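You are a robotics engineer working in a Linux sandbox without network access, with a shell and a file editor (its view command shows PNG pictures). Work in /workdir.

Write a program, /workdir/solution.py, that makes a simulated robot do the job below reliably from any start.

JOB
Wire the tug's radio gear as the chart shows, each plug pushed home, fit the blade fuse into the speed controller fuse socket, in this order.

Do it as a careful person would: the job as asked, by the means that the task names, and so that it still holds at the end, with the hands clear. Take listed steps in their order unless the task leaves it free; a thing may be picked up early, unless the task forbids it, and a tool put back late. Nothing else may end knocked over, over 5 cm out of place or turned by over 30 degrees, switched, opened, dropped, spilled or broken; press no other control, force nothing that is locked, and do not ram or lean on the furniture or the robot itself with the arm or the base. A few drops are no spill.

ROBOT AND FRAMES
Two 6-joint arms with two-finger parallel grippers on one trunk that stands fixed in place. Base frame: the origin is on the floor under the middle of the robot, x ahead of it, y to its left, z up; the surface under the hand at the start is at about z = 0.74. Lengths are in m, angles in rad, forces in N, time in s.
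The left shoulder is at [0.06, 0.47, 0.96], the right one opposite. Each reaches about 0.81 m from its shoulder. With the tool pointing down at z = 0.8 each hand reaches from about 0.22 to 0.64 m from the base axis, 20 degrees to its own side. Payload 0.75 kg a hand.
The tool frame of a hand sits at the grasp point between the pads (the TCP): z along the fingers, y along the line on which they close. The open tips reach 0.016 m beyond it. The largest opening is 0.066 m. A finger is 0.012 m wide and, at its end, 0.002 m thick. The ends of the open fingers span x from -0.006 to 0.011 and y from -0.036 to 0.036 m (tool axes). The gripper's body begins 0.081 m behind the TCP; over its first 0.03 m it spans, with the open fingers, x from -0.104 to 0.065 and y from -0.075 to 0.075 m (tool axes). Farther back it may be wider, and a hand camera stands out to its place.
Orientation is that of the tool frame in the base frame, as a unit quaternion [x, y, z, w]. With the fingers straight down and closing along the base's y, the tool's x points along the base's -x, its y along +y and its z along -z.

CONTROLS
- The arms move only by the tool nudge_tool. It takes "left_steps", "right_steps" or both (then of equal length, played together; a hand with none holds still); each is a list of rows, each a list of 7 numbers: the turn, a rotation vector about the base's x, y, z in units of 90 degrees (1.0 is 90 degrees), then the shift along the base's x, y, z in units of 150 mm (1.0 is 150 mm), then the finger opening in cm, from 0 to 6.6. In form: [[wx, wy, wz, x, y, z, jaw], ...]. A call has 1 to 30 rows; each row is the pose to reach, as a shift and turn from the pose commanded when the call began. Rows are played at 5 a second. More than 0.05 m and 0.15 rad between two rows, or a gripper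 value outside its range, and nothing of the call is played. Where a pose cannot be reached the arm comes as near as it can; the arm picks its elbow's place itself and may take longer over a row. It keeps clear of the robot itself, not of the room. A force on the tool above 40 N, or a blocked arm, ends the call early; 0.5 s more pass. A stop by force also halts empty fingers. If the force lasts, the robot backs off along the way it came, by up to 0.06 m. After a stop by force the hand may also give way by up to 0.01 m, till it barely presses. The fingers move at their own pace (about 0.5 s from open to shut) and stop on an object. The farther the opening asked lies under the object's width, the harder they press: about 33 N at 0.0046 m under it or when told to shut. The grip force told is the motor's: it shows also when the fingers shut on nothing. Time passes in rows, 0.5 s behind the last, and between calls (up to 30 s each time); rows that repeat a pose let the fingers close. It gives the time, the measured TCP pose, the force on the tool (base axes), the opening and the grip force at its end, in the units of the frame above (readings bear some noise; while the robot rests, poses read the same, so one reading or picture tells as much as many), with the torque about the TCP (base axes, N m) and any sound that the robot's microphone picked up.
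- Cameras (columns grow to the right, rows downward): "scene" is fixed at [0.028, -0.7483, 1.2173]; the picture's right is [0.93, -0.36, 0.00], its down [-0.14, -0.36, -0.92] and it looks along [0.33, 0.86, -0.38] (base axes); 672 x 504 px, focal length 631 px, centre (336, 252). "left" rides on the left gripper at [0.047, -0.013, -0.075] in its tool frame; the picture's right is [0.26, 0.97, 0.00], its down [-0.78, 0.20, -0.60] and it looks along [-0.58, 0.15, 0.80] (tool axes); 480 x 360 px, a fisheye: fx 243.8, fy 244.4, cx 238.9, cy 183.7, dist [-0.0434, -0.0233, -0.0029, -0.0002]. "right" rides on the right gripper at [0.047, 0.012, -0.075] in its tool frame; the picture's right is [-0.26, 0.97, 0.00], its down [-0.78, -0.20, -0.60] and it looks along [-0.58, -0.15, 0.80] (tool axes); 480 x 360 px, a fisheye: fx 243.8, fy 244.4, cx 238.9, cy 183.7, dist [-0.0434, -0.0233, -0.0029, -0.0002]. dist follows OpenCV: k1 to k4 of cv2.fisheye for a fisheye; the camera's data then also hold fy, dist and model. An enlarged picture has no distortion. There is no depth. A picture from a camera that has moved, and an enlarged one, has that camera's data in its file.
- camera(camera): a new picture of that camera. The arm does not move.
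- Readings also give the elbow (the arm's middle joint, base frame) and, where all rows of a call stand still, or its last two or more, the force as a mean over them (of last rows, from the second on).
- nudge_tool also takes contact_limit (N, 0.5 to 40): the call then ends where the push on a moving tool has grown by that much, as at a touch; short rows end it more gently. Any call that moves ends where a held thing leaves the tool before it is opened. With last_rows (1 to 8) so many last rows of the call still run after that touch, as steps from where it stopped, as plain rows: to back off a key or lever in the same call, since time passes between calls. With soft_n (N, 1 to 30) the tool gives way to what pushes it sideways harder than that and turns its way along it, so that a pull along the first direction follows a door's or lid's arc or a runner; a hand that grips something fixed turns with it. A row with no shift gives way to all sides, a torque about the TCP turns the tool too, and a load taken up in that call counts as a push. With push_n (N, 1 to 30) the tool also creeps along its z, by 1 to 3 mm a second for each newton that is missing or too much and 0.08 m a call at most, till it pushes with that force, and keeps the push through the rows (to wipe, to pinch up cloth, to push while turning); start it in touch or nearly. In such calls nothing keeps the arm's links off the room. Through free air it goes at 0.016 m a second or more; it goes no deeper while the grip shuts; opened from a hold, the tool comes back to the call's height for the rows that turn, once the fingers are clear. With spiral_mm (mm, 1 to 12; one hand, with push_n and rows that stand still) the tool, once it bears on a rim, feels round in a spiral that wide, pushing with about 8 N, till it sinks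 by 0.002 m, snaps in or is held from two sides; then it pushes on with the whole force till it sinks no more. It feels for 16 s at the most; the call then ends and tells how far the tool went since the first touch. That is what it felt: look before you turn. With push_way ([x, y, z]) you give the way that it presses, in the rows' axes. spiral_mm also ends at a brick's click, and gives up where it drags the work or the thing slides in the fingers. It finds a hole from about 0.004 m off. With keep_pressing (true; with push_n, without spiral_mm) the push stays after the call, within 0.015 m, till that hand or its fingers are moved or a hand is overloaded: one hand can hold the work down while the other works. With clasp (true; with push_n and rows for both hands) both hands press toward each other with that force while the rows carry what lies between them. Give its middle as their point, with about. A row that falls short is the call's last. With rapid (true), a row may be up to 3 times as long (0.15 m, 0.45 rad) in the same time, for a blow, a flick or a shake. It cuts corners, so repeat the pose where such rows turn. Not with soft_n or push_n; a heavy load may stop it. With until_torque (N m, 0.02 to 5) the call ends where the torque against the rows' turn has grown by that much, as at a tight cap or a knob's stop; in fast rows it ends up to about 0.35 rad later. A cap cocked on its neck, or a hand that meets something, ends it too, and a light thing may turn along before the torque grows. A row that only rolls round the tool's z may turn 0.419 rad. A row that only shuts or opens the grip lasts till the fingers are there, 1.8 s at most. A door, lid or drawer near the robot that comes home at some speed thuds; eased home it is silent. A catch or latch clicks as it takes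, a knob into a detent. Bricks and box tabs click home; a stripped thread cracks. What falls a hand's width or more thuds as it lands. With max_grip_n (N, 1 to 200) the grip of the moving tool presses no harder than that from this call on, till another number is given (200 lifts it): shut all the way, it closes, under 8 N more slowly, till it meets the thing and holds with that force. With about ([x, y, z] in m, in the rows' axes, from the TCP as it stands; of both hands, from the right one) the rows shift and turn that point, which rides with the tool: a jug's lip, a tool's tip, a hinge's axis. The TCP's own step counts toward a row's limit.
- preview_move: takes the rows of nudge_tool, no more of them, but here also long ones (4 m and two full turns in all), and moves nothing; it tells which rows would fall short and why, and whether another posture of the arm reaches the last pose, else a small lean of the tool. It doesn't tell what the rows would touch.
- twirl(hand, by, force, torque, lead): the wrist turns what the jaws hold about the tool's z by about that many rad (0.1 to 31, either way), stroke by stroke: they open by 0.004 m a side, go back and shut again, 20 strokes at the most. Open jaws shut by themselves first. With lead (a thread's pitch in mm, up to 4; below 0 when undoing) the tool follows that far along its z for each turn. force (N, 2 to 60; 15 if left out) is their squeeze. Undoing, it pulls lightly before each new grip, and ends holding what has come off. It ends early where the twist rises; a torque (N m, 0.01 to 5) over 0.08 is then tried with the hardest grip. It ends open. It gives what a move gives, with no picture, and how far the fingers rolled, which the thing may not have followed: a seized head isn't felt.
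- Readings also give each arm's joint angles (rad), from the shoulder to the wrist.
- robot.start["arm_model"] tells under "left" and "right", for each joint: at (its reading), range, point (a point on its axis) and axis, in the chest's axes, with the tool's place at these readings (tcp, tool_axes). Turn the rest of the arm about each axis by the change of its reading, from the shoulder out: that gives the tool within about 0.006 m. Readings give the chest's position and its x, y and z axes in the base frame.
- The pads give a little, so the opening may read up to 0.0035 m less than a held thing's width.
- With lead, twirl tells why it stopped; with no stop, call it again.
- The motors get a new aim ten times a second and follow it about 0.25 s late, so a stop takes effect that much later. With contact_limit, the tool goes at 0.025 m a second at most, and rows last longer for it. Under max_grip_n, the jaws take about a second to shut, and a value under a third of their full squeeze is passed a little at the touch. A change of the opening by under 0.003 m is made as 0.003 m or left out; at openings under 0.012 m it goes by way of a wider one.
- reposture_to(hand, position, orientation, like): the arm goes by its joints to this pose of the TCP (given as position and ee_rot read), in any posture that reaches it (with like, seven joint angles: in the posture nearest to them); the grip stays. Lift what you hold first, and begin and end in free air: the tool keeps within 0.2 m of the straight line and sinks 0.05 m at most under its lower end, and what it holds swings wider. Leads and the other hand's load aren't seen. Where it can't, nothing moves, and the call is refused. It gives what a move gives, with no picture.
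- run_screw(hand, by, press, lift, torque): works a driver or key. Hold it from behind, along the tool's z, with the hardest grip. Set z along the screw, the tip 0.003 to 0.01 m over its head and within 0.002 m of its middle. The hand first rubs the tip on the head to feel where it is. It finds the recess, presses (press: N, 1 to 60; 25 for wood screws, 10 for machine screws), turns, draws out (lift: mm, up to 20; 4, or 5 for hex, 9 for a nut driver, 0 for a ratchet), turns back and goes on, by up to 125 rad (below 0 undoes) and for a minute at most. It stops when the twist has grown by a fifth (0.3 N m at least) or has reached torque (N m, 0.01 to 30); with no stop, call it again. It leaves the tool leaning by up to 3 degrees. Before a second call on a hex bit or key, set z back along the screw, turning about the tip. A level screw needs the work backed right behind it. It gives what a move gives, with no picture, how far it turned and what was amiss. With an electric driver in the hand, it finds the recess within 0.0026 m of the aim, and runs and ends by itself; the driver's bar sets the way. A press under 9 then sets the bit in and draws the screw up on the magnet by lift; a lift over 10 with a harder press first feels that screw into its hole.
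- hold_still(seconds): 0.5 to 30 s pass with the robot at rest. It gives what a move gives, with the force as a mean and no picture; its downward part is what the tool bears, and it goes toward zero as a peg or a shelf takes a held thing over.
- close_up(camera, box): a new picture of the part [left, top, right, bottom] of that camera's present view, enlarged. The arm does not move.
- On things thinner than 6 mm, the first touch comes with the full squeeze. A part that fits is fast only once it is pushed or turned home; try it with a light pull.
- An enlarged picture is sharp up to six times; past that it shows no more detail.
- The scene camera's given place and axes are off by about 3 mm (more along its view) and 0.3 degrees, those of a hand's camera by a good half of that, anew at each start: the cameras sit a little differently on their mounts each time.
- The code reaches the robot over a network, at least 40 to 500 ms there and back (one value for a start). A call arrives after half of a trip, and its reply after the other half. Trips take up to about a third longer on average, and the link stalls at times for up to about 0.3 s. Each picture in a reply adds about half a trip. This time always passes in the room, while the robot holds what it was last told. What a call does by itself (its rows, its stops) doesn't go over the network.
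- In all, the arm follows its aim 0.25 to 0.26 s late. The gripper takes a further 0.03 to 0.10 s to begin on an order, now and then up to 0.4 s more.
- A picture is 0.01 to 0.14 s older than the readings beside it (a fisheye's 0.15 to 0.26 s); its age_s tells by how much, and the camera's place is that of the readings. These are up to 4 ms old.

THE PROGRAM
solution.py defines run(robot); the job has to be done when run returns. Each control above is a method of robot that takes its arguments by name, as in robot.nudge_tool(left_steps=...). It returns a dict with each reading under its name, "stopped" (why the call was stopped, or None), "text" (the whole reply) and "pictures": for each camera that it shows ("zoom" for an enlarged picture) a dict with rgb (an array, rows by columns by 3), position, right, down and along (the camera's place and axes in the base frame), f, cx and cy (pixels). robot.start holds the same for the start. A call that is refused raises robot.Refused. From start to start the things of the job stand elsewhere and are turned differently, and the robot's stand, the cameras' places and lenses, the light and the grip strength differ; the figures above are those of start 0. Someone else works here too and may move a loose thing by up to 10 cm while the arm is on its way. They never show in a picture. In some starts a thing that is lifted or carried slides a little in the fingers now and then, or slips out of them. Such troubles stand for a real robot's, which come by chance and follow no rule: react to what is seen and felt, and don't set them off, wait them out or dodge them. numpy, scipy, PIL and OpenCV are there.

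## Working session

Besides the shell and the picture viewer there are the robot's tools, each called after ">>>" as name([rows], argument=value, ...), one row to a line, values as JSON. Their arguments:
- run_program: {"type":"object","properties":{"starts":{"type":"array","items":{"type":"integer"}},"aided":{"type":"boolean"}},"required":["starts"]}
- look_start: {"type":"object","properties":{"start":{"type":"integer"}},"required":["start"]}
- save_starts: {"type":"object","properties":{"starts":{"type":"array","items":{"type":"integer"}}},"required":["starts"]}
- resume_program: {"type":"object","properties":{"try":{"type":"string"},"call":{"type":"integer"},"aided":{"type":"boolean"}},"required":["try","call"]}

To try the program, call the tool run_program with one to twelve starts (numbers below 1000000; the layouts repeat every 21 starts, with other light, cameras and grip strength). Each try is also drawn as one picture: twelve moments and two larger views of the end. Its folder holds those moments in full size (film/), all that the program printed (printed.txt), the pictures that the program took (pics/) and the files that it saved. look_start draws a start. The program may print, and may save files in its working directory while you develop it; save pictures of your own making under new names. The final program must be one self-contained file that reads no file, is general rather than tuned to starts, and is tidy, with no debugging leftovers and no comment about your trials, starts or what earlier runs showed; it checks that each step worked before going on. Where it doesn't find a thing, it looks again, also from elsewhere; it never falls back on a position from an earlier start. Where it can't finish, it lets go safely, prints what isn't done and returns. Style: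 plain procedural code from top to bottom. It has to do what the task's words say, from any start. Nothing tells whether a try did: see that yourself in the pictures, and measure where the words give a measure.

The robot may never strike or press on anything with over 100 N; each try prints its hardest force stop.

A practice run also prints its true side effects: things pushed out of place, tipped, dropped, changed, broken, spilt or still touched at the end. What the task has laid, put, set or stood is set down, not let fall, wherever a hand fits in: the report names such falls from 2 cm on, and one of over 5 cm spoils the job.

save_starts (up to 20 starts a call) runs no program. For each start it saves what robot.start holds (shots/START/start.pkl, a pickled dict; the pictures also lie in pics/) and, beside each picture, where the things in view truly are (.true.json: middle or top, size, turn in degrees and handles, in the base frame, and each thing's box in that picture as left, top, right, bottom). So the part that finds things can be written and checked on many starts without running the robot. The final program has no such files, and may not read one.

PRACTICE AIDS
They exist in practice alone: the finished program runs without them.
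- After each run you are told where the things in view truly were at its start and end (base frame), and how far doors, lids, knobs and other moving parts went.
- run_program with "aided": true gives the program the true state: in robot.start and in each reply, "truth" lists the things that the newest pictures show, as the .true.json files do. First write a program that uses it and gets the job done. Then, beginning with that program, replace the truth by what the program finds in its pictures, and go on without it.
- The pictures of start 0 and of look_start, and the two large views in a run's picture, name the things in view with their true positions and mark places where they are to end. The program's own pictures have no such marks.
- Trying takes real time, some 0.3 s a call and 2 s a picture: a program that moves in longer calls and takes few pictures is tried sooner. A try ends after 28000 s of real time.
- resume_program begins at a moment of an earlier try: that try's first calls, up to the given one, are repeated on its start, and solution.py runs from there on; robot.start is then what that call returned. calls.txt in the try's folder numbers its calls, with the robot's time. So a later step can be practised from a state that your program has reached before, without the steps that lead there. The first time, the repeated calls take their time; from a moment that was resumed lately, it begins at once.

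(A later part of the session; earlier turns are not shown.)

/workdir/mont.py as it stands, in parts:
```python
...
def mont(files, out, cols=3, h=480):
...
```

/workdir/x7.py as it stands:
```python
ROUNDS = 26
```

>>> run_program(starts=[100,101,102,103,104,105,106,107,108,109])

```text
start 100: the program ran to its end; ended at 758 s after 562 calls; force stops 0; side effects: none; picture: runs/032_start100/film.png
truly, at the start (base frame, m): red lead middle [0.388, 0.193, 0.743]; red plug middle [0.415, 0.321, 0.747], turned -14.0 degrees; red plug middle [0.361, 0.064, 0.747], turned -32.0 degrees; yellow lead middle [0.377, 0.005, 0.743]; yellow plug middle [0.4, 0.186, 0.747], turned -15.0 degrees; yellow plug middle [0.354, -0.175, 0.747], turned -11.0 degrees; blue lead middle [0.457, -0.05, 0.743]; blue plug middle [0.467, 0.099, 0.746], turned 176.0 degrees; blue plug middle [0.445, -0.198, 0.746], turned -5.0 degrees; green lead middle [0.309, -0.059, 0.743]; green plug middle [0.314, 0.12, 0.746], turned -2.0 degrees; green plug middle [0.305, -0.238, 0.746], turned 179.0 degrees; blade fuse middle [0.398, -0.02, 0.744], turned -8.0 degrees; propeller nozzle middle [0.315, -0.41, 0.758], turned -90.0 degrees; new propeller middle [0.455, -0.4, 0.757], turned -90.0 degrees; wiring chart middle [0.751, -0.057, 0.873], turned -90.0 degrees
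truly, at the end (base frame, m): red lead middle [0.427, 0.151, 0.776]; red plug middle [0.501, 0.18, 0.782], turned 80.0 degrees; red plug middle [0.5, 0.113, 0.783], turned 103.0 degrees; yellow lead middle [0.416, 0.144, 0.765]; yellow plug middle [0.501, 0.245, 0.782], turned 91.0 degrees; yellow plug middle [0.5, 0.068, 0.782], turned 92.0 degrees; blue lead middle [0.426, -0.036, 0.768]; blue plug middle [0.503, 0.023, 0.782], turned 91.0 degrees; blue plug middle [0.503, -0.103, 0.782], turned 91.0 degrees; green lead middle [0.416, -0.141, 0.766]; green plug middle [0.503, -0.058, 0.782], turned -70.0 degrees; green plug middle [0.503, -0.235, 0.782], turned -88.0 degrees; blade fuse middle [0.555, 0.035, 0.815], turned 90.0 degrees
All eight plugs and the fuse are home.

start 101: the program ran to its end; ended at 976 s after 644 calls; force stops 0; side effects: none; picture: runs/032_start101/film.png
truly, at the start (base frame, m): red lead middle [0.376, 0.037, 0.743]; red plug middle [0.409, 0.165, 0.747], turned -18.0 degrees; red plug middle [0.342, -0.09, 0.747], turned -32.0 degrees; yellow lead middle [0.307, -0.039, 0.743]; yellow plug middle [0.257, 0.135, 0.747], turned 14.0 degrees; yellow plug middle [0.355, -0.214, 0.747], turned -32.0 degrees; blue lead middle [0.389, -0.162, 0.743]; blue plug middle [0.398, -0.013, 0.746], turned 177.0 degrees; blue plug middle [0.378, -0.31, 0.746], turned -4.0 degrees; green lead middle [0.318, -0.137, 0.744]; green plug middle [0.317, 0.041, 0.746], turned -1.0 degrees; green plug middle [0.324, -0.316, 0.746], turned -178.0 degrees; blade fuse middle [0.351, 0.142, 0.744], turned -48.0 degrees; new propeller middle [0.455, -0.5, 0.757], turned -90.0 degrees; propeller nozzle middle [0.315, -0.51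, 0.758], turned -90.0 degrees; wiring chart middle [0.755, -0.085, 0.873], turned -91.0 degrees
truly, at the end (base frame, m): red lead middle [0.428, 0.052, 0.773]; red plug middle [0.501, 0.08, 0.782], turned -59.0 degrees; red plug middle [0.5, 0.014, 0.783], turned -102.0 degrees; yellow lead middle [0.414, 0.062, 0.762]; yellow plug middle [0.5, 0.145, 0.783], turned 86.0 degrees; yellow plug middle [0.501, -0.032, 0.782], turned 90.0 degrees; blue lead middle [0.426, -0.135, 0.769]; blue plug middle [0.503, -0.077, 0.782], turned -86.0 degrees; blue plug middle [0.503, -0.203, 0.782], turned 90.0 degrees; green lead middle [0.417, -0.24, 0.766]; green plug middle [0.503, -0.158, 0.782], turned -88.0 degrees; green plug middle [0.503, -0.335, 0.782], turned -90.0 degrees; blade fuse middle [0.555, -0.065, 0.815], turned 90.0 degrees
All eight plugs and the fuse are home.

start 102: the program ran to its end; ended at 811 s after 557 calls; force stops 0; side effects: none; picture: runs/032_start102/film.png
truly, at the start (base frame, m): red lead middle [0.316, 0.046, 0.746]; red plug middle [0.365, 0.164, 0.748], turned 170.0 degrees; red plug middle [0.217, -0.03, 0.747], turned -66.0 degrees; yellow lead middle [0.315, 0.101, 0.743]; yellow plug middle [0.362, 0.277, 0.747], turned 166.0 degrees; yellow plug middle [0.258, -0.071, 0.747], turned -23.0 degrees; blue lead middle [0.399, -0.042, 0.743]; blue plug middle [0.411, 0.107, 0.746], turned -13.0 degrees; blue plug middle [0.386, -0.19, 0.746], turned -11.0 degrees; green lead middle [0.336, -0.125, 0.743]; green plug middle [0.281, 0.045, 0.747], turned 17.0 degrees; green plug middle [0.392, -0.295, 0.746], turned -161.0 degrees; blade fuse middle [0.465, 0.113, 0.744], turned -145.0 degrees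; propeller nozzle middle [0.315, -0.41, 0.758], turned -90.0 degrees; wiring chart middle [0.732, -0.01, 0.873], turned -90.0 degrees; new propeller middle [0.455, -0.4, 0.757], turned -90.0 degrees
truly, at the end (base frame, m): red lead middle [0.427, 0.148, 0.774]; red plug middle [0.501, 0.18, 0.782], turned 90.0 degrees; red plug middle [0.501, 0.113, 0.782], turned 91.0 degrees; yellow lead middle [0.414, 0.16, 0.763]; yellow plug middle [0.501, 0.245, 0.782], turned 95.0 degrees; yellow plug middle [0.5, 0.068, 0.783], turned 97.0 degrees; blue lead middle [0.426, -0.035, 0.769]; blue plug middle [0.503, 0.023, 0.782], turned 89.0 degrees; blue plug middle [0.503, -0.103, 0.782], turned -110.0 degrees; green lead middle [0.417, -0.141, 0.766]; green plug middle [0.503, -0.058, 0.782], turned -88.0 degrees; green plug middle [0.503, -0.235, 0.782], turned -91.0 degrees; blade fuse middle [0.555, 0.035, 0.815], turned 90.0 degrees
All eight plugs and the fuse are home.

start 103: the program ran to its end; ended at 862 s after 598 calls; force stops 0; side effects: none; picture: runs/032_start103/film.png
truly, at the start (base frame, m): red lead middle [0.378, 0.103, 0.743]; red plug middle [0.427, 0.226, 0.747], turned -24.0 degrees; red plug middle [0.33, -0.019, 0.747], turned -41.0 degrees; yellow lead middle [0.267, 0.049, 0.743]; yellow plug middle [0.277, 0.23, 0.748], turned 177.0 degrees; yellow plug middle [0.255, -0.133, 0.747], turned -4.0 degrees; blue lead middle [0.398, -0.093, 0.743]; blue plug middle [0.397, 0.056, 0.746], turned -179.0 degrees; blue plug middle [0.397, -0.242, 0.746], turned -1.0 degrees; green lead middle [0.253, -0.06, 0.743]; green plug middle [0.224, 0.116, 0.746], turned 9.0 degrees; green plug middle [0.284, -0.236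, 0.746], turned -170.0 degrees; blade fuse middle [0.453, 0.058, 0.744], turned 119.0 degrees; propeller nozzle middle [0.315, -0.46, 0.758], turned -90.0 degrees; new propeller middle [0.455, -0.45, 0.757], turned -90.0 degrees
truly, at the end (base frame, m): red lead middle [0.427, 0.099, 0.773]; red plug middle [0.501, 0.13, 0.782], turned 90.0 degrees; red plug middle [0.501, 0.062, 0.782], turned 93.0 degrees; yellow lead middle [0.413, 0.111, 0.764]; yellow plug middle [0.501, 0.195, 0.782], turned 91.0 degrees; yellow plug middle [0.5, 0.017, 0.782], turned 92.0 degrees; blue lead middle [0.426, -0.083, 0.768]; blue plug middle [0.502, -0.027, 0.782], turned 88.0 degrees; blue plug middle [0.503, -0.153, 0.782], turned 90.0 degrees; green lead middle [0.417, -0.19, 0.764]; green plug middle [0.503, -0.108, 0.782], turned -87.0 degrees; green plug middle [0.503, -0.285, 0.782], turned -89.0 degrees; blade fuse middle [0.555, -0.015, 0.815], turned 90.0 degrees
All eight plugs and the fuse are home.

start 104: the program ran to its end; ended at 1265 s after 764 calls; force stops 7, the hardest at 44 N; side effects: none; picture: runs/032_start104/film.png
truly, at the start (base frame, m): red lead middle [0.367, -0.009, 0.743]; red plug middle [0.381, 0.122, 0.747], turned -9.0 degrees; red plug middle [0.353, -0.14, 0.747], turned -26.0 degrees; yellow lead middle [0.297, 0.161, 0.743]; yellow plug middle [0.349, 0.335, 0.747], turned -24.0 degrees; yellow plug middle [0.245, -0.013, 0.747], turned -20.0 degrees; blue lead middle [0.42, -0.027, 0.743]; blue plug middle [0.421, 0.122, 0.746], turned 180.0 degrees; blue plug middle [0.417, -0.176, 0.746], turned -1.0 degrees; green lead middle [0.29, 0.002, 0.743]; green plug middle [0.334, 0.176, 0.746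], turned -15.0 degrees; green plug middle [0.247, -0.172, 0.746], turned 167.0 degrees; blade fuse middle [0.462, -0.094, 0.744], turned 68.0 degrees; propeller nozzle middle [0.315, -0.41, 0.758], turned -90.0 degrees; new propeller middle [0.455, -0.4, 0.757], turned -90.0 degrees
truly, at the end (base frame, m): red lead middle [0.43, 0.146, 0.766]; red plug middle [0.501, 0.18, 0.782], turned -90.0 degrees; red plug middle [0.5, 0.112, 0.782], turned 92.0 degrees; yellow lead middle [0.413, 0.161, 0.763]; yellow plug middle [0.5, 0.245, 0.782], turned 83.0 degrees; yellow plug middle [0.501, 0.068, 0.782], turned 93.0 degrees; blue lead middle [0.489, -0.017, 0.814]; blue plug middle [0.502, 0.023, 0.782], turned -90.0 degrees; blue plug middle [0.503, -0.103, 0.782], turned 89.0 degrees; green lead middle [0.418, -0.141, 0.761]; green plug middle [0.503, -0.058, 0.782], turned 91.0 degrees; green plug middle [0.503, -0.235, 0.782], turned 90.0 degrees; blade fuse middle [0.555, 0.036, 0.815], turned -90.0 degrees
All eight plugs and the fuse are home.

start 105: the program ran to its end; ended at 819 s after 593 calls; force stops 1, the hardest at 40 N; side effects: none; picture: runs/032_start105/film.png
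truly, at the start (base frame, m): red lead middle [0.445, 0.166, 0.743]; red plug middle [0.407, 0.292, 0.747], turned 14.0 degrees; red plug middle [0.483, 0.04, 0.747], turned -3.0 degrees; yellow lead middle [0.265, 0.017, 0.743]; yellow plug middle [0.269, 0.199, 0.747], turned -8.0 degrees; yellow plug middle [0.261, -0.164, 0.747], turned -5.0 degrees; blue lead middle [0.448, -0.134, 0.743]; blue plug middle [0.421, 0.013, 0.746], turned -169.0 degrees; blue plug middle [0.474, -0.28, 0.746], turned 10.0 degrees; green lead middle [0.304, -0.076, 0.743]; green plug middle [0.282, 0.101, 0.746], turned 7.0 degrees; green plug middle [0.327, -0.254, 0.746], turned -172.0 degrees; blade fuse middle [0.345, 0.21, 0.744], turned 31.0 degrees; propeller nozzle middle [0.315, -0.41, 0.758], turned -90.0 degrees
truly, at the end (base frame, m): red lead middle [0.429, 0.155, 0.771]; red plug middle [0.5, 0.18, 0.783], turned 81.0 degrees; red plug middle [0.501, 0.113, 0.782], turned -88.0 degrees; yellow lead middle [0.413, 0.159, 0.764]; yellow plug middle [0.5, 0.245, 0.782], turned 87.0 degrees; yellow plug middle [0.5, 0.068, 0.783], turned 153.0 degrees; blue lead middle [0.425, -0.038, 0.769]; blue plug middle [0.503, 0.023, 0.782], turned 90.0 degrees; blue plug middle [0.503, -0.103, 0.782], turned 90.0 degrees; green lead middle [0.416, -0.141, 0.768]; green plug middle [0.503, -0.058, 0.782], turned -73.0 degrees; green plug middle [0.503, -0.235, 0.782], turned -91.0 degrees; blade fuse middle [0.555, 0.035, 0.815], turned 90.0 degrees
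All eight plugs and the fuse are home.

start 106: the program ran to its end; ended at 1016 s after 642 calls; force stops 1, the hardest at 40 N; side effects: none; picture: runs/032_start106/film.png
truly, at the start (base frame, m): red lead middle [0.418, 0.146, 0.743]; red plug middle [0.369, 0.267, 0.747], turned -160.0 degrees; red plug middle [0.472, 0.026, 0.747], turned 22.0 degrees; yellow lead middle [0.232, 0.087, 0.743]; yellow plug middle [0.214, 0.268, 0.747], turned -1.0 degrees; yellow plug middle [0.251, -0.094, 0.747], turned 2.0 degrees; blue lead middle [0.44, 0.073, 0.744]; blue plug middle [0.395, 0.216, 0.746], turned 26.0 degrees; blue plug middle [0.466, -0.073, 0.746], turned -172.0 degrees; green lead middle [0.428, 0.17, 0.745]; green plug middle [0.439, 0.348, 0.746], turned -3.0 degrees; green plug middle [0.415, -0.009, 0.746], turned 177.0 degrees; blade fuse middle [0.313, 0.34, 0.744], turned -58.0 degrees; propeller nozzle middle [0.315, -0.31, 0.758], turned -90.0 degrees; new propeller middle [0.455, -0.3, 0.757], turned -90.0 degrees
truly, at the end (base frame, m): red lead middle [0.428, 0.247, 0.777]; red plug middle [0.501, 0.28, 0.782], turned 90.0 degrees; red plug middle [0.5, 0.212, 0.783], turned 92.0 degrees; yellow lead middle [0.413, 0.253, 0.765]; yellow plug middle [0.501, 0.345, 0.782], turned -90.0 degrees; yellow plug middle [0.5, 0.168, 0.782], turned 94.0 degrees; blue lead middle [0.426, 0.063, 0.768]; blue plug middle [0.503, 0.123, 0.782], turned 92.0 degrees; blue plug middle [0.503, -0.003, 0.782], turned 75.0 degrees; green lead middle [0.419, -0.035, 0.764]; green plug middle [0.503, 0.042, 0.782], turned 90.0 degrees; green plug middle [0.503, -0.135, 0.782], turned 89.0 degrees; blade fuse middle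 [0.555, 0.135, 0.815], turned 90.0 degrees; propeller nozzle middle [0.315, -0.31, 0.758], turned -90.0 degrees
All eight plugs and the fuse are home.

start 107: the program ran to its end; ended at 755 s after 515 calls; force stops 0; side effects: none; picture: runs/032_start107/film.png
truly, at the start (base frame, m): red lead middle [0.395, 0.165, 0.743]; red plug middle [0.41, 0.295, 0.747], turned -9.0 degrees; red plug middle [0.406, 0.034, 0.747], turned -167.0 degrees; yellow lead middle [0.266, 0.167, 0.743]; yellow plug middle [0.295, 0.347, 0.747], turned -16.0 degrees; yellow plug middle [0.237, -0.012, 0.747], turned -13.0 degrees; blue lead middle [0.434, -0.042, 0.743]; blue plug middle [0.476, 0.101, 0.746], turned 164.0 degrees; blue plug middle [0.391, -0.185, 0.746], turned -17.0 degrees; green lead middle [0.348, -0.003, 0.743]; green plug middle [0.312, 0.17, 0.746], turned -158.0 degrees; green plug middle [0.342, -0.18, 0.746], turned -8.0 degrees; blade fuse middle [0.357, 0.309, 0.744], turned 138.0 degrees
truly, at the end (base frame, m): red lead middle [0.429, 0.156, 0.773]; red plug middle [0.5, 0.18, 0.783], turned 75.0 degrees; red plug middle [0.5, 0.113, 0.782], turned -97.0 degrees; yellow lead middle [0.414, 0.16, 0.763]; yellow plug middle [0.501, 0.245, 0.782], turned -84.0 degrees; yellow plug middle [0.501, 0.068, 0.782], turned -90.0 degrees; blue lead middle [0.426, -0.035, 0.768]; blue plug middle [0.503, 0.023, 0.782], turned 90.0 degrees; blue plug middle [0.503, -0.103, 0.782], turned 89.0 degrees; green lead middle [0.416, -0.14, 0.767]; green plug middle [0.503, -0.057, 0.782], turned 83.0 degrees; green plug middle [0.503, -0.235, 0.782], turned 89.0 degrees; blade fuse middle [0.555, 0.035, 0.815], turned 90.0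 degrees
All eight plugs and the fuse are home.

start 108: the program ran to its end; ended at 754 s after 540 calls; force stops 0; side effects: none; picture: runs/032_start108/film.png
truly, at the start (base frame, m): red lead middle [0.385, 0.035, 0.743]; red plug middle [0.384, 0.166, 0.747], turned -2.0 degrees; red plug middle [0.386, -0.097, 0.747], turned -19.0 degrees; yellow lead middle [0.329, -0.068, 0.743]; yellow plug middle [0.271, 0.102, 0.747], turned 14.0 degrees; yellow plug middle [0.386, -0.239, 0.747], turned -166.0 degrees; blue lead middle [0.448, -0.123, 0.743]; blue plug middle [0.426, 0.025, 0.746], turned -171.0 degrees; blue plug middle [0.468, -0.27, 0.746], turned 8.0 degrees; green lead middle [0.338, -0.113, 0.744]; green plug middle [0.339, 0.066, 0.746], turned 7.0 degrees; green plug middle [0.344, -0.293, 0.746], turned -175.0 degrees; blade fuse middle [0.481, 0.084, 0.744], turned 2.0 degrees; propeller nozzle middle [0.315, -0.41, 0.758], turned -90.0 degrees; new propeller middle [0.455, -0.4, 0.757], turned -90.0 degrees
truly, at the end (base frame, m): red lead middle [0.428, 0.149, 0.772]; red plug middle [0.501, 0.18, 0.782], turned -91.0 degrees; red plug middle [0.501, 0.113, 0.782], turned 98.0 degrees; yellow lead middle [0.416, 0.169, 0.765]; yellow plug middle [0.501, 0.245, 0.782], turned -89.0 degrees; yellow plug middle [0.501, 0.069, 0.782], turned 89.0 degrees; blue lead middle [0.425, -0.037, 0.769]; blue plug middle [0.503, 0.023, 0.782], turned 90.0 degrees; blue plug middle [0.503, -0.103, 0.782], turned 90.0 degrees; green lead middle [0.416, -0.139, 0.768]; green plug middle [0.503, -0.057, 0.782], turned -88.0 degrees; green plug middle [0.503, -0.235, 0.782], turned 88.0 degrees; blade fuse middle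 [0.555, 0.035, 0.815], turned 90.0 degrees
All eight plugs and the fuse are home.

start 109: the program ran to its end; ended at 995 s after 606 calls; force stops 1, the hardest at 40 N; side effects: none; picture: runs/032_start109/film.png
truly, at the start (base frame, m): red lead middle [0.364, 0.108, 0.743]; red plug middle [0.371, 0.24, 0.747], turned -6.0 degrees; red plug middle [0.357, -0.024, 0.747], turned -23.0 degrees; yellow lead middle [0.251, 0.1, 0.743]; yellow plug middle [0.267, 0.281, 0.747], turned -12.0 degrees; yellow plug middle [0.235, -0.081, 0.747], turned -9.0 degrees; blue lead middle [0.459, -0.061, 0.743]; blue plug middle [0.47, 0.088, 0.746], turned 176.0 degrees; blue plug middle [0.445, -0.209, 0.746], turned -5.0 degrees; green lead middle [0.413, 0.044, 0.743]; green plug middle [0.432, 0.222, 0.746], turned -7.0 degrees; green plug middle [0.395, -0.134, 0.746], turned 175.0 degrees; blade fuse middle [0.473, -0.015, 0.744], turned 65.0 degrees; propeller nozzle middle [0.315, -0.41, 0.758], turned -90.0 degrees; new propeller middle [0.455, -0.4, 0.757], turned -90.0 degrees
truly, at the end (base frame, m): red lead middle [0.427, 0.148, 0.775]; red plug middle [0.5, 0.18, 0.783], turned 72.0 degrees; red plug middle [0.5, 0.112, 0.783], turned 96.0 degrees; yellow lead middle [0.414, 0.159, 0.762]; yellow plug middle [0.501, 0.245, 0.782], turned 91.0 degrees; yellow plug middle [0.501, 0.067, 0.782], turned 92.0 degrees; blue lead middle [0.426, -0.035, 0.767]; blue plug middle [0.503, 0.023, 0.782], turned 90.0 degrees; blue plug middle [0.503, -0.103, 0.782], turned 89.0 degrees; green lead middle [0.417, -0.14, 0.766]; green plug middle [0.503, -0.058, 0.782], turned -94.0 degrees; green plug middle [0.503, -0.235, 0.782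], turned -90.0 degrees; blade fuse middle [0.555, 0.035, 0.815], turned 90.0 degrees
All eight plugs and the fuse are home.
```

View /workdir/runs/032_start104/film.png

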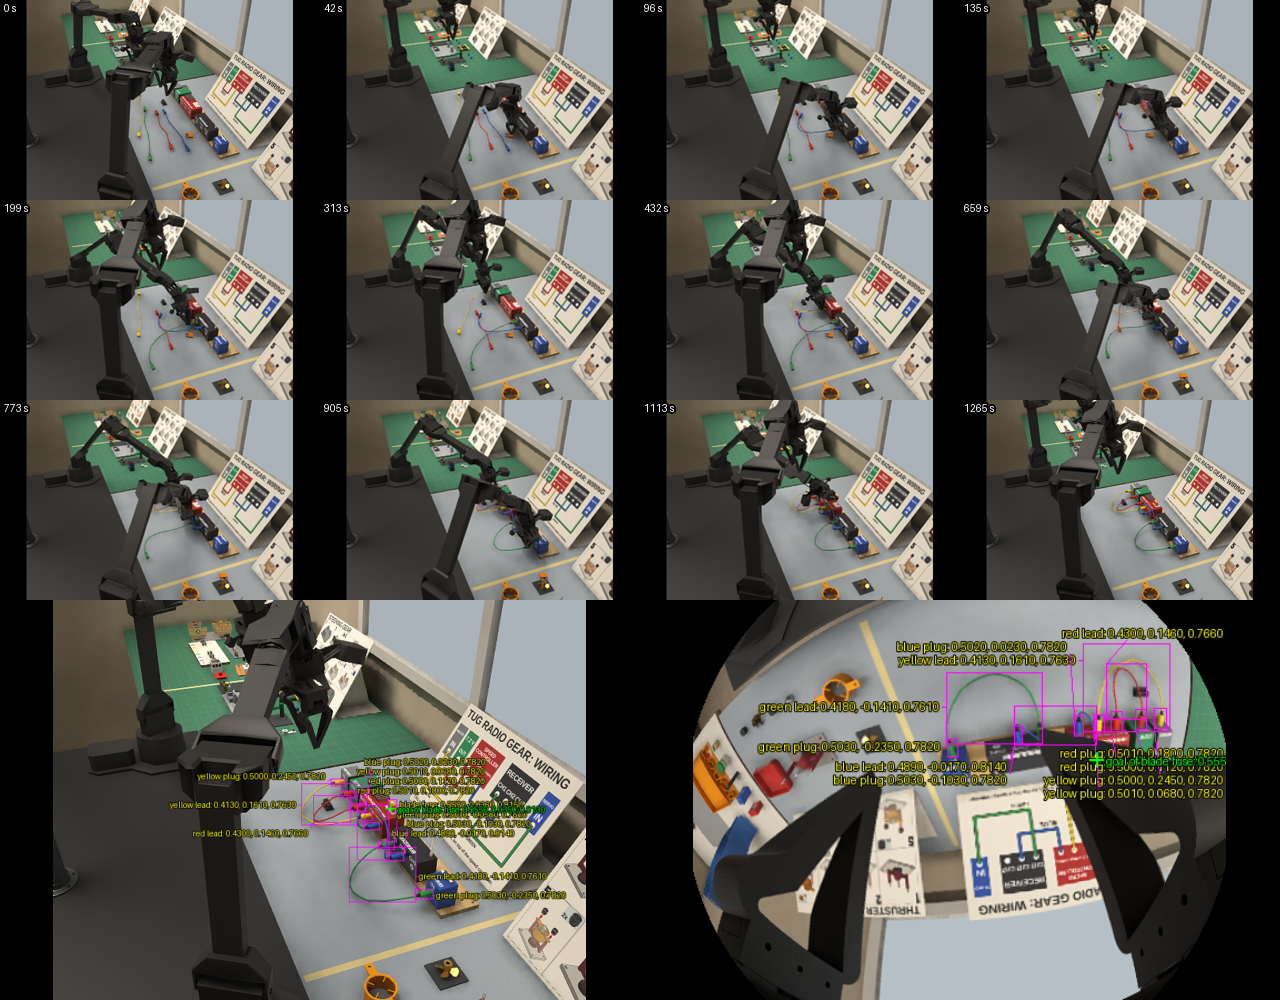

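View /workdir/runs/032_start100/film.png

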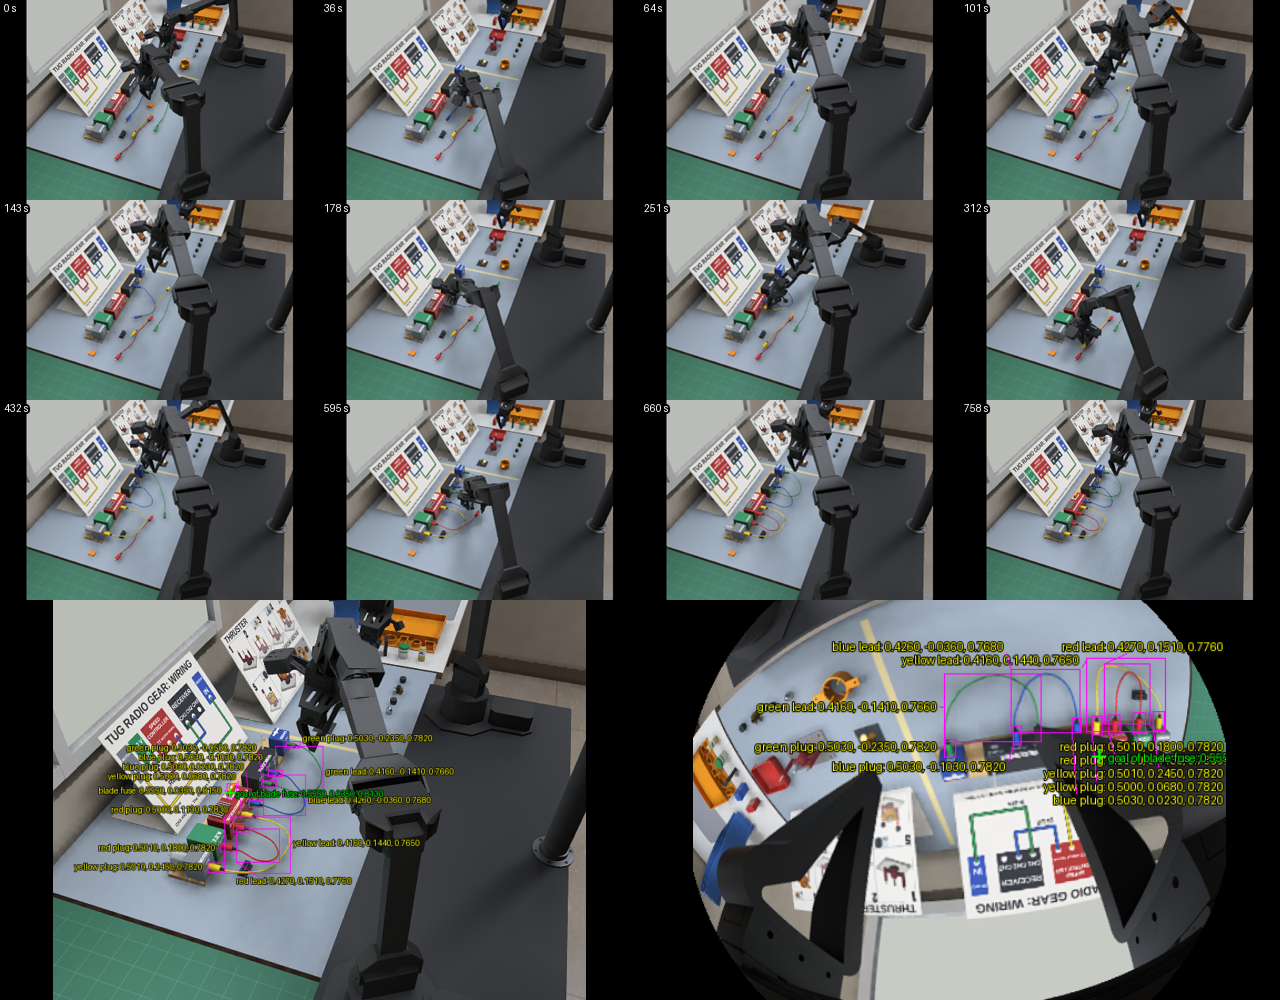

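```bash
cd /workdir; cp solution.py tmp/final_032.py; ls runs/032_start104 runs/032_start104/film; head -5 runs/032_start104/calls.txt | cut -c1-250; for s in 104 105 106 109; do echo == $s; grep -n -i "stop\|force\|left the" runs/032_start$s/calls.txt | cut -c1-260; done
```

```text
runs/032_start104:
calls.txt
film
film.png
pics
printed.txt
solution.py

runs/032_start104/film:
00_0s.png
01_42s.png
02_96s.png
03_135s.png
04_199s.png
05_313s.png
06_432s.png
07_659s.png
08_773s.png
09_905s.png
10_1113s.png
11_1265s.png
1 2.1 s nudge_tool
2 4.2 s nudge_tool
3 4.5 s close_up
4 8.1 s nudge_tool
5 8.4 s close_up
== 104
== 105
== 106
== 109
```

```bash
cd /workdir && ls runs/032_start104/pics | wc -l; ls runs/032_start104/pics | tail -8; cat runs/032_start104/printed.txt; cat mont.py | head -30; cat show.py | head -30; cat runs/032_start104/pics/$(ls runs/032_start104/pics | grep json | tail -1)
```

```text
392
819_zoom.json
819_zoom.png
820_zoom.json
820_zoom.png
821_zoom.json
821_zoom.png
822_zoom.json
822_zoom.png
All eight plugs and the fuse are home.
import sys, cv2, numpy as np, os
def mont(files, out, cols=3, h=480):
    ims=[]
    for f in files:
        im=cv2.imread(f) if isinstance(f,str) else f
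        s=h/im.shape[0]; im=cv2.resize(im,None,fx=s,fy=s,interpolation=cv2.INTER_AREA if s<1 else cv2.INTER_CUBIC)
        if isinstance(f,str): cv2.putText(im,os.path.basename(f)[:-4],(4,16),0,0.5,(0,255,255),1)
        ims.append(im)
    rows=[np.hstack(ims[i:i+cols]) for i in range(0,len(ims),cols)]
    W=max(r.shape[1] for r in rows)
    cv2.imwrite(out,np.vstack([np.pad(r,((0,0),(0,W-r.shape[1]),(0,0))) for r in rows]))
if __name__=='__main__':
    mont(sys.argv[4:],sys.argv[1],int(sys.argv[2]),int(sys.argv[3]))
"""show.py RUN:n,n,n RUN:n ... pictures of calls"""
from dev import *
ims=[]
for a in sys.argv[1:]:
    if ':' not in a: continue
    run,ns=a.split(':'); L=load(run); V={v['n']:v for v in views(L)}
    for n in ns.split(','):
        n=max(k for k in V if k<=int(n)); ims.append(label(bgr(V[n]),str(n)))
sheet(ims,4 if len(ims)>3 else len(ims),440)
{"position": [0.3121, -0.2123, 1.1904], "right": [0.2662, 0.9208, 0.2851], "down": [0.764, -0.3819, 0.5202], "along": [0.5879, 0.0794, -0.8051], "f": 1790.6, "cx": 152.7, "cy": 715.1, "age_s": 0.188}
```

```bash
cd /workdir && python3 - <<'EOF'
import glob, cv2, numpy as np
from mont import mont
f = sorted(glob.glob('runs/032_start104/pics/*_zoom.png'))
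print(len(f))
mont(f[:63], 'tmp/a.png', 9, 190)
mont(f[63:126], 'tmp/b.png', 9, 190)
mont(f[126:], 'tmp/c.png', 9, 190)
EOF
```

```text
193
```

View /workdir/tmp/a.png

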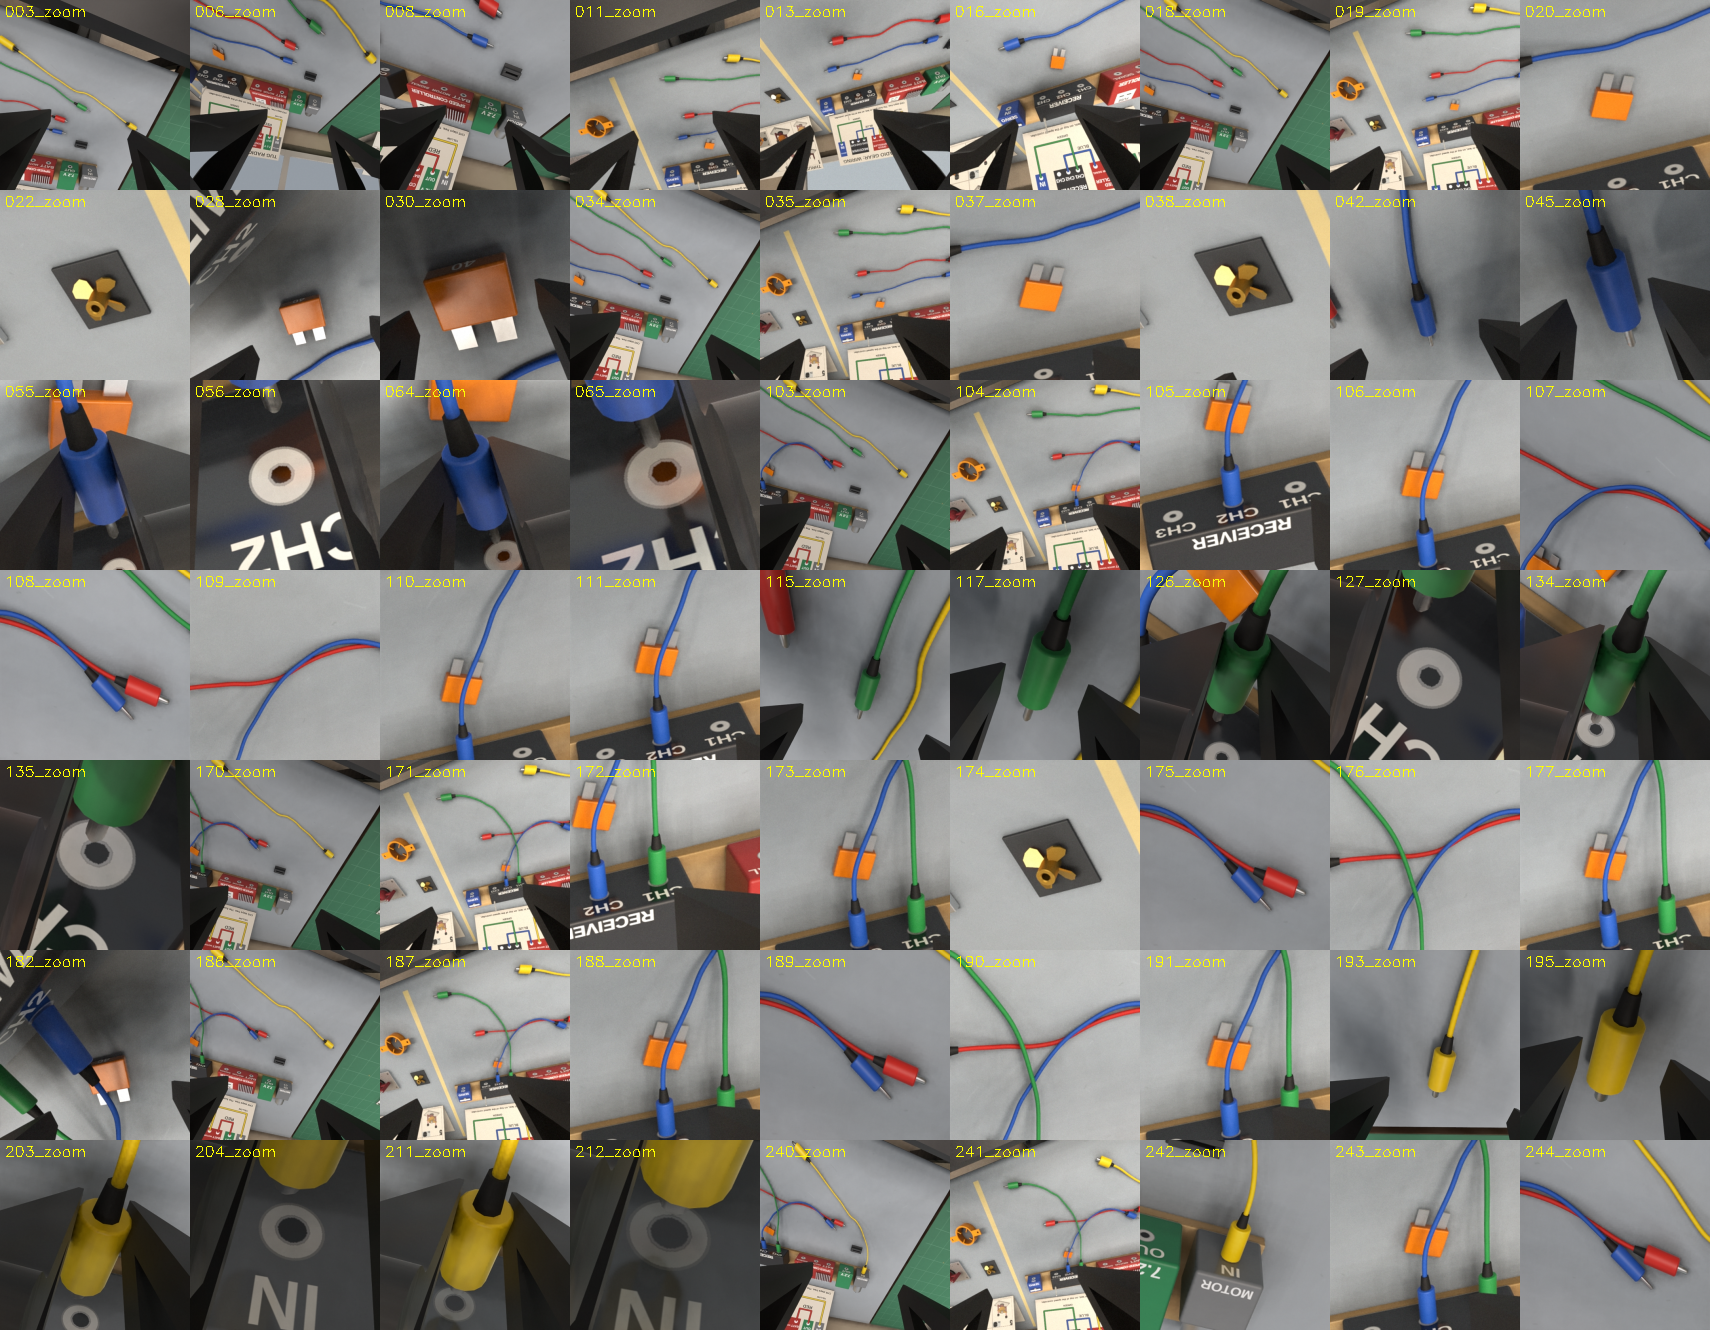

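View /workdir/tmp/b.png

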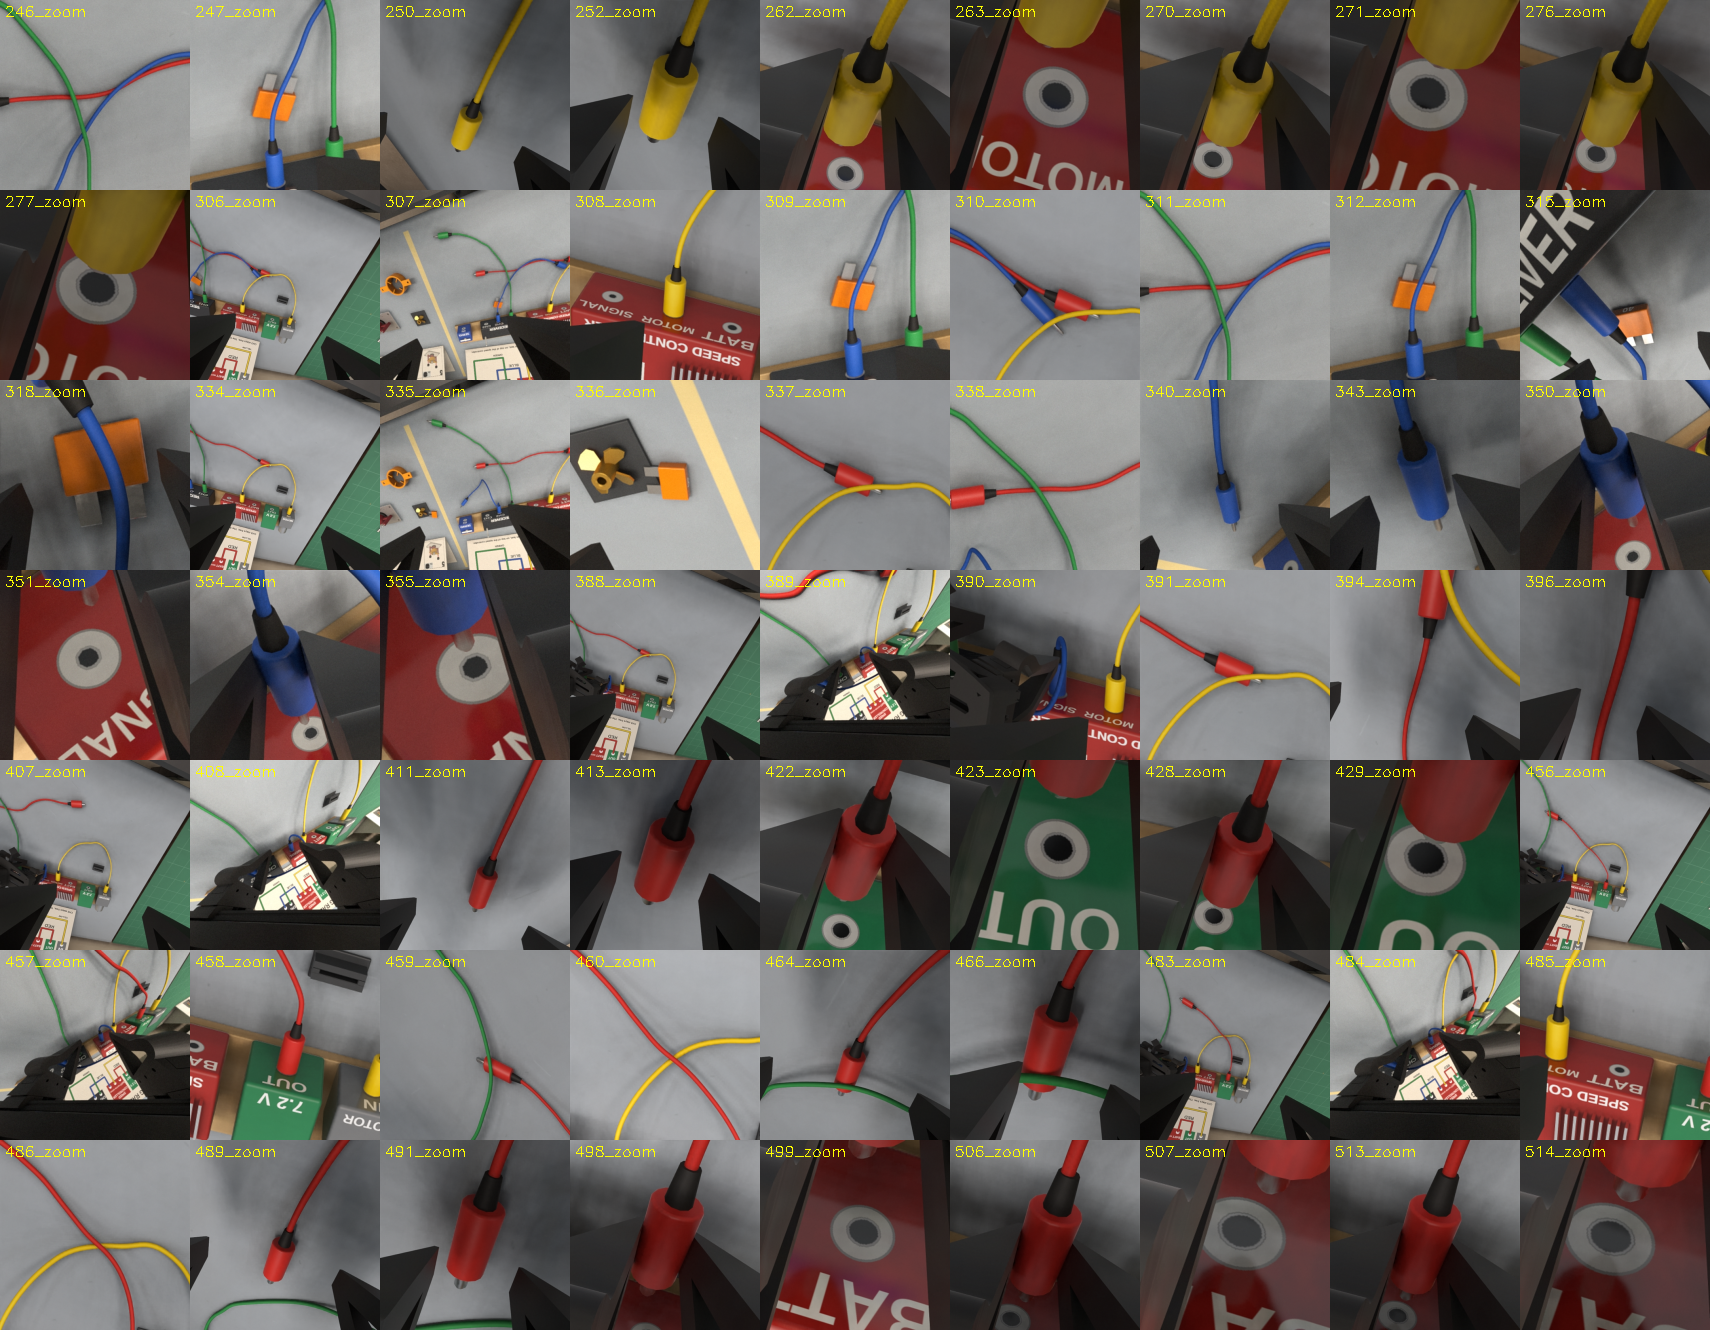

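View /workdir/tmp/c.png

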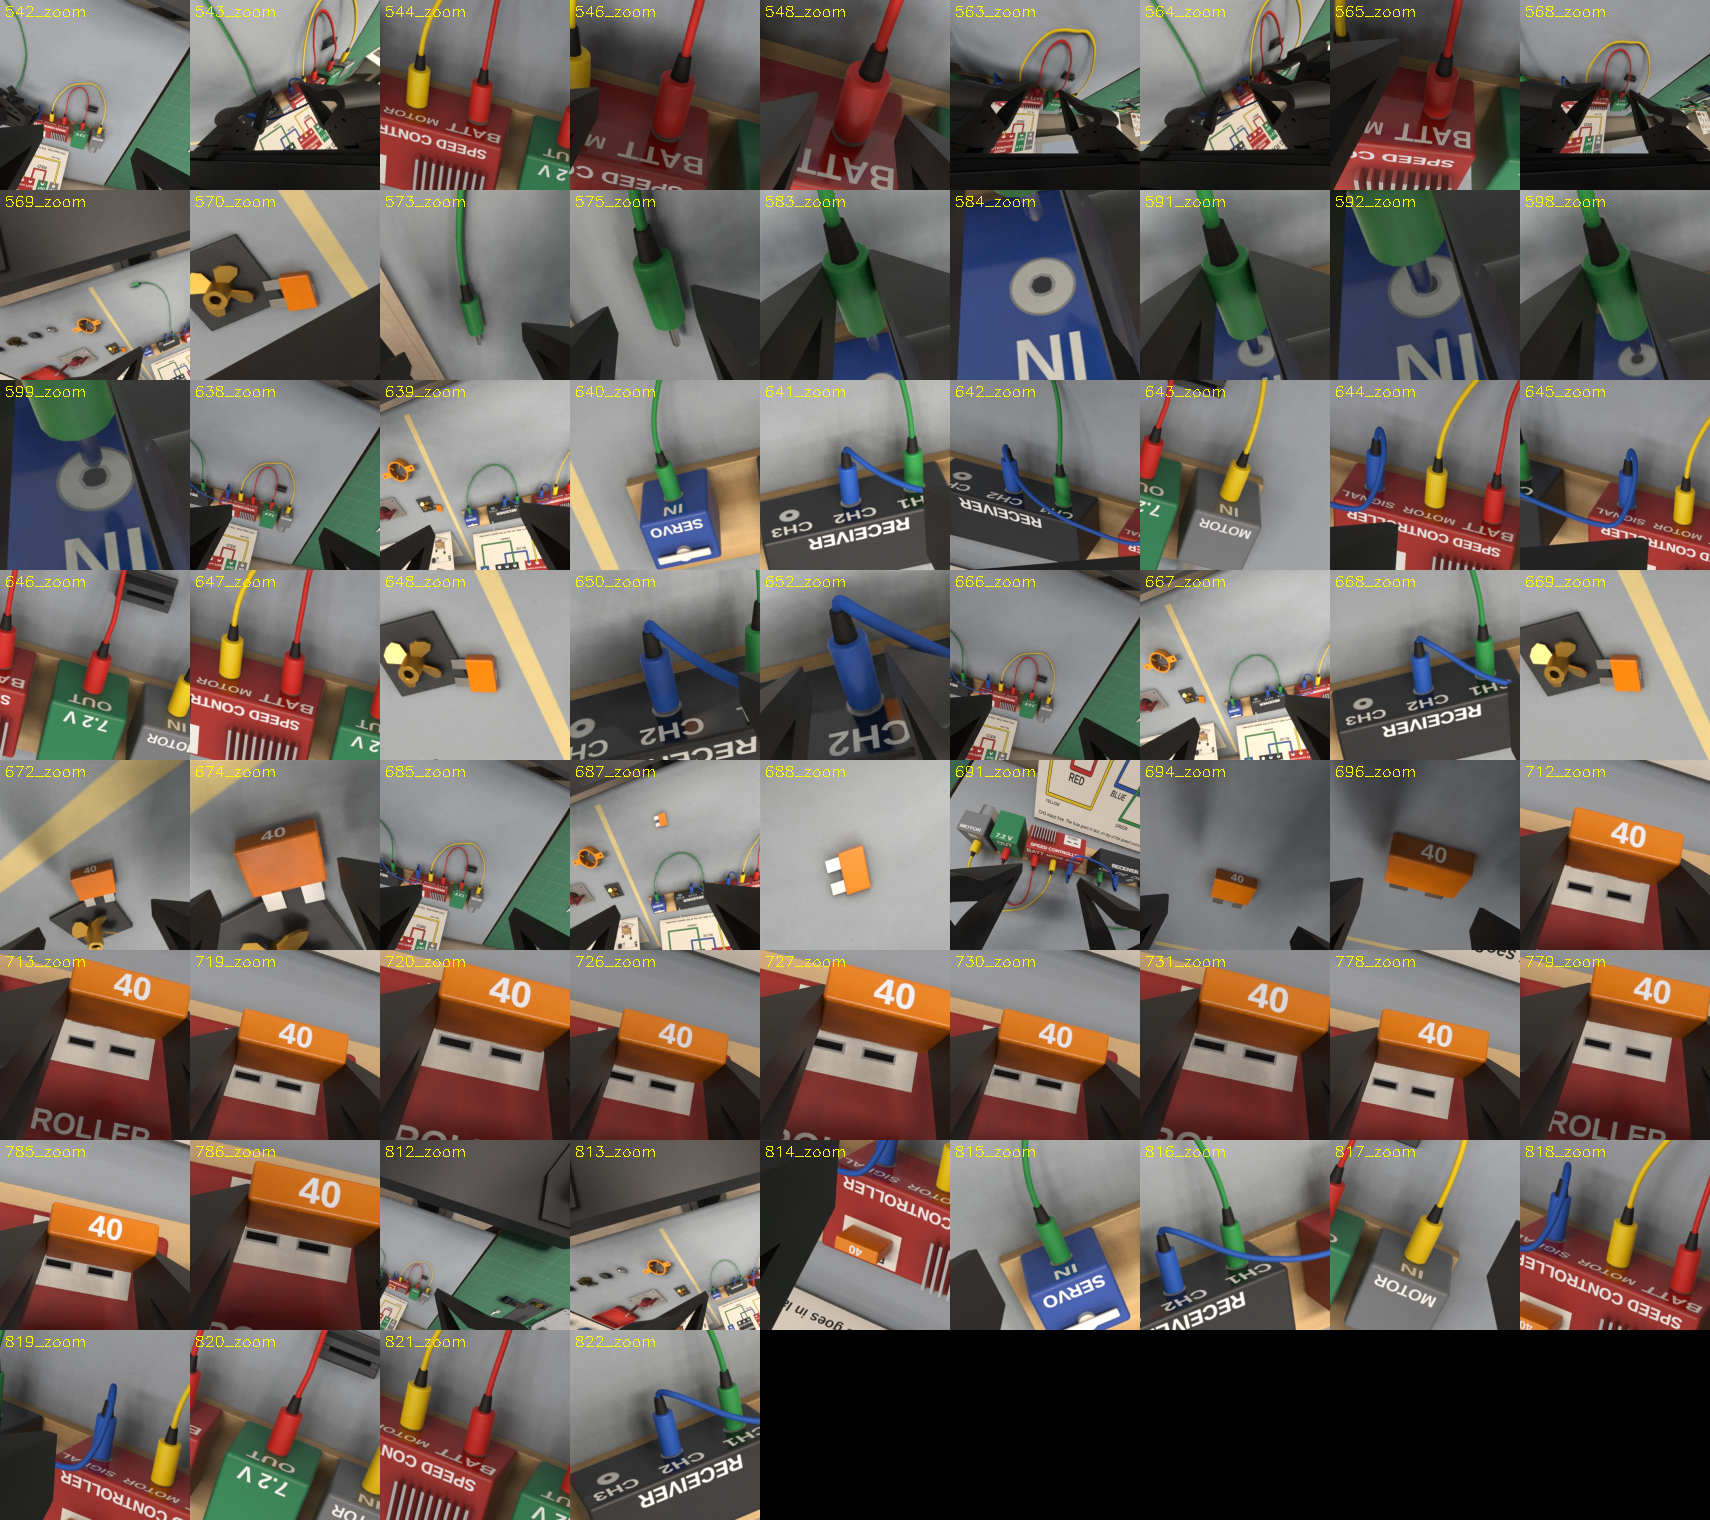

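```bash
cd /workdir && echo "ROUNDS = 32" > x7.py && ./mk x7.py && cat ev
```

```text
#!/bin/bash
# short event list of a run
grep -v "land \|  marks [a-z]* [0-9][0-9]\|  marks [a-z]* [7-9]\|gear [a-z]* [12][0-9]\|  push \|held \|  socket \|truth-est\|^\[[0-9]*\]     \[" /workdir/runs/$1/notes.txt | grep -v "SURVEY\|again\|down \|shut \|fuses\|ENTER\|heard: snap'\]$\|calib .* True\|grip .* width 0.0\(1\|29\|03\).* lean 0.0\|RESULT .* True\|inspect .* -\?0\.[0-9] \(0\.[5-9]\|1\)" | cut -c1-${2:-110}
```

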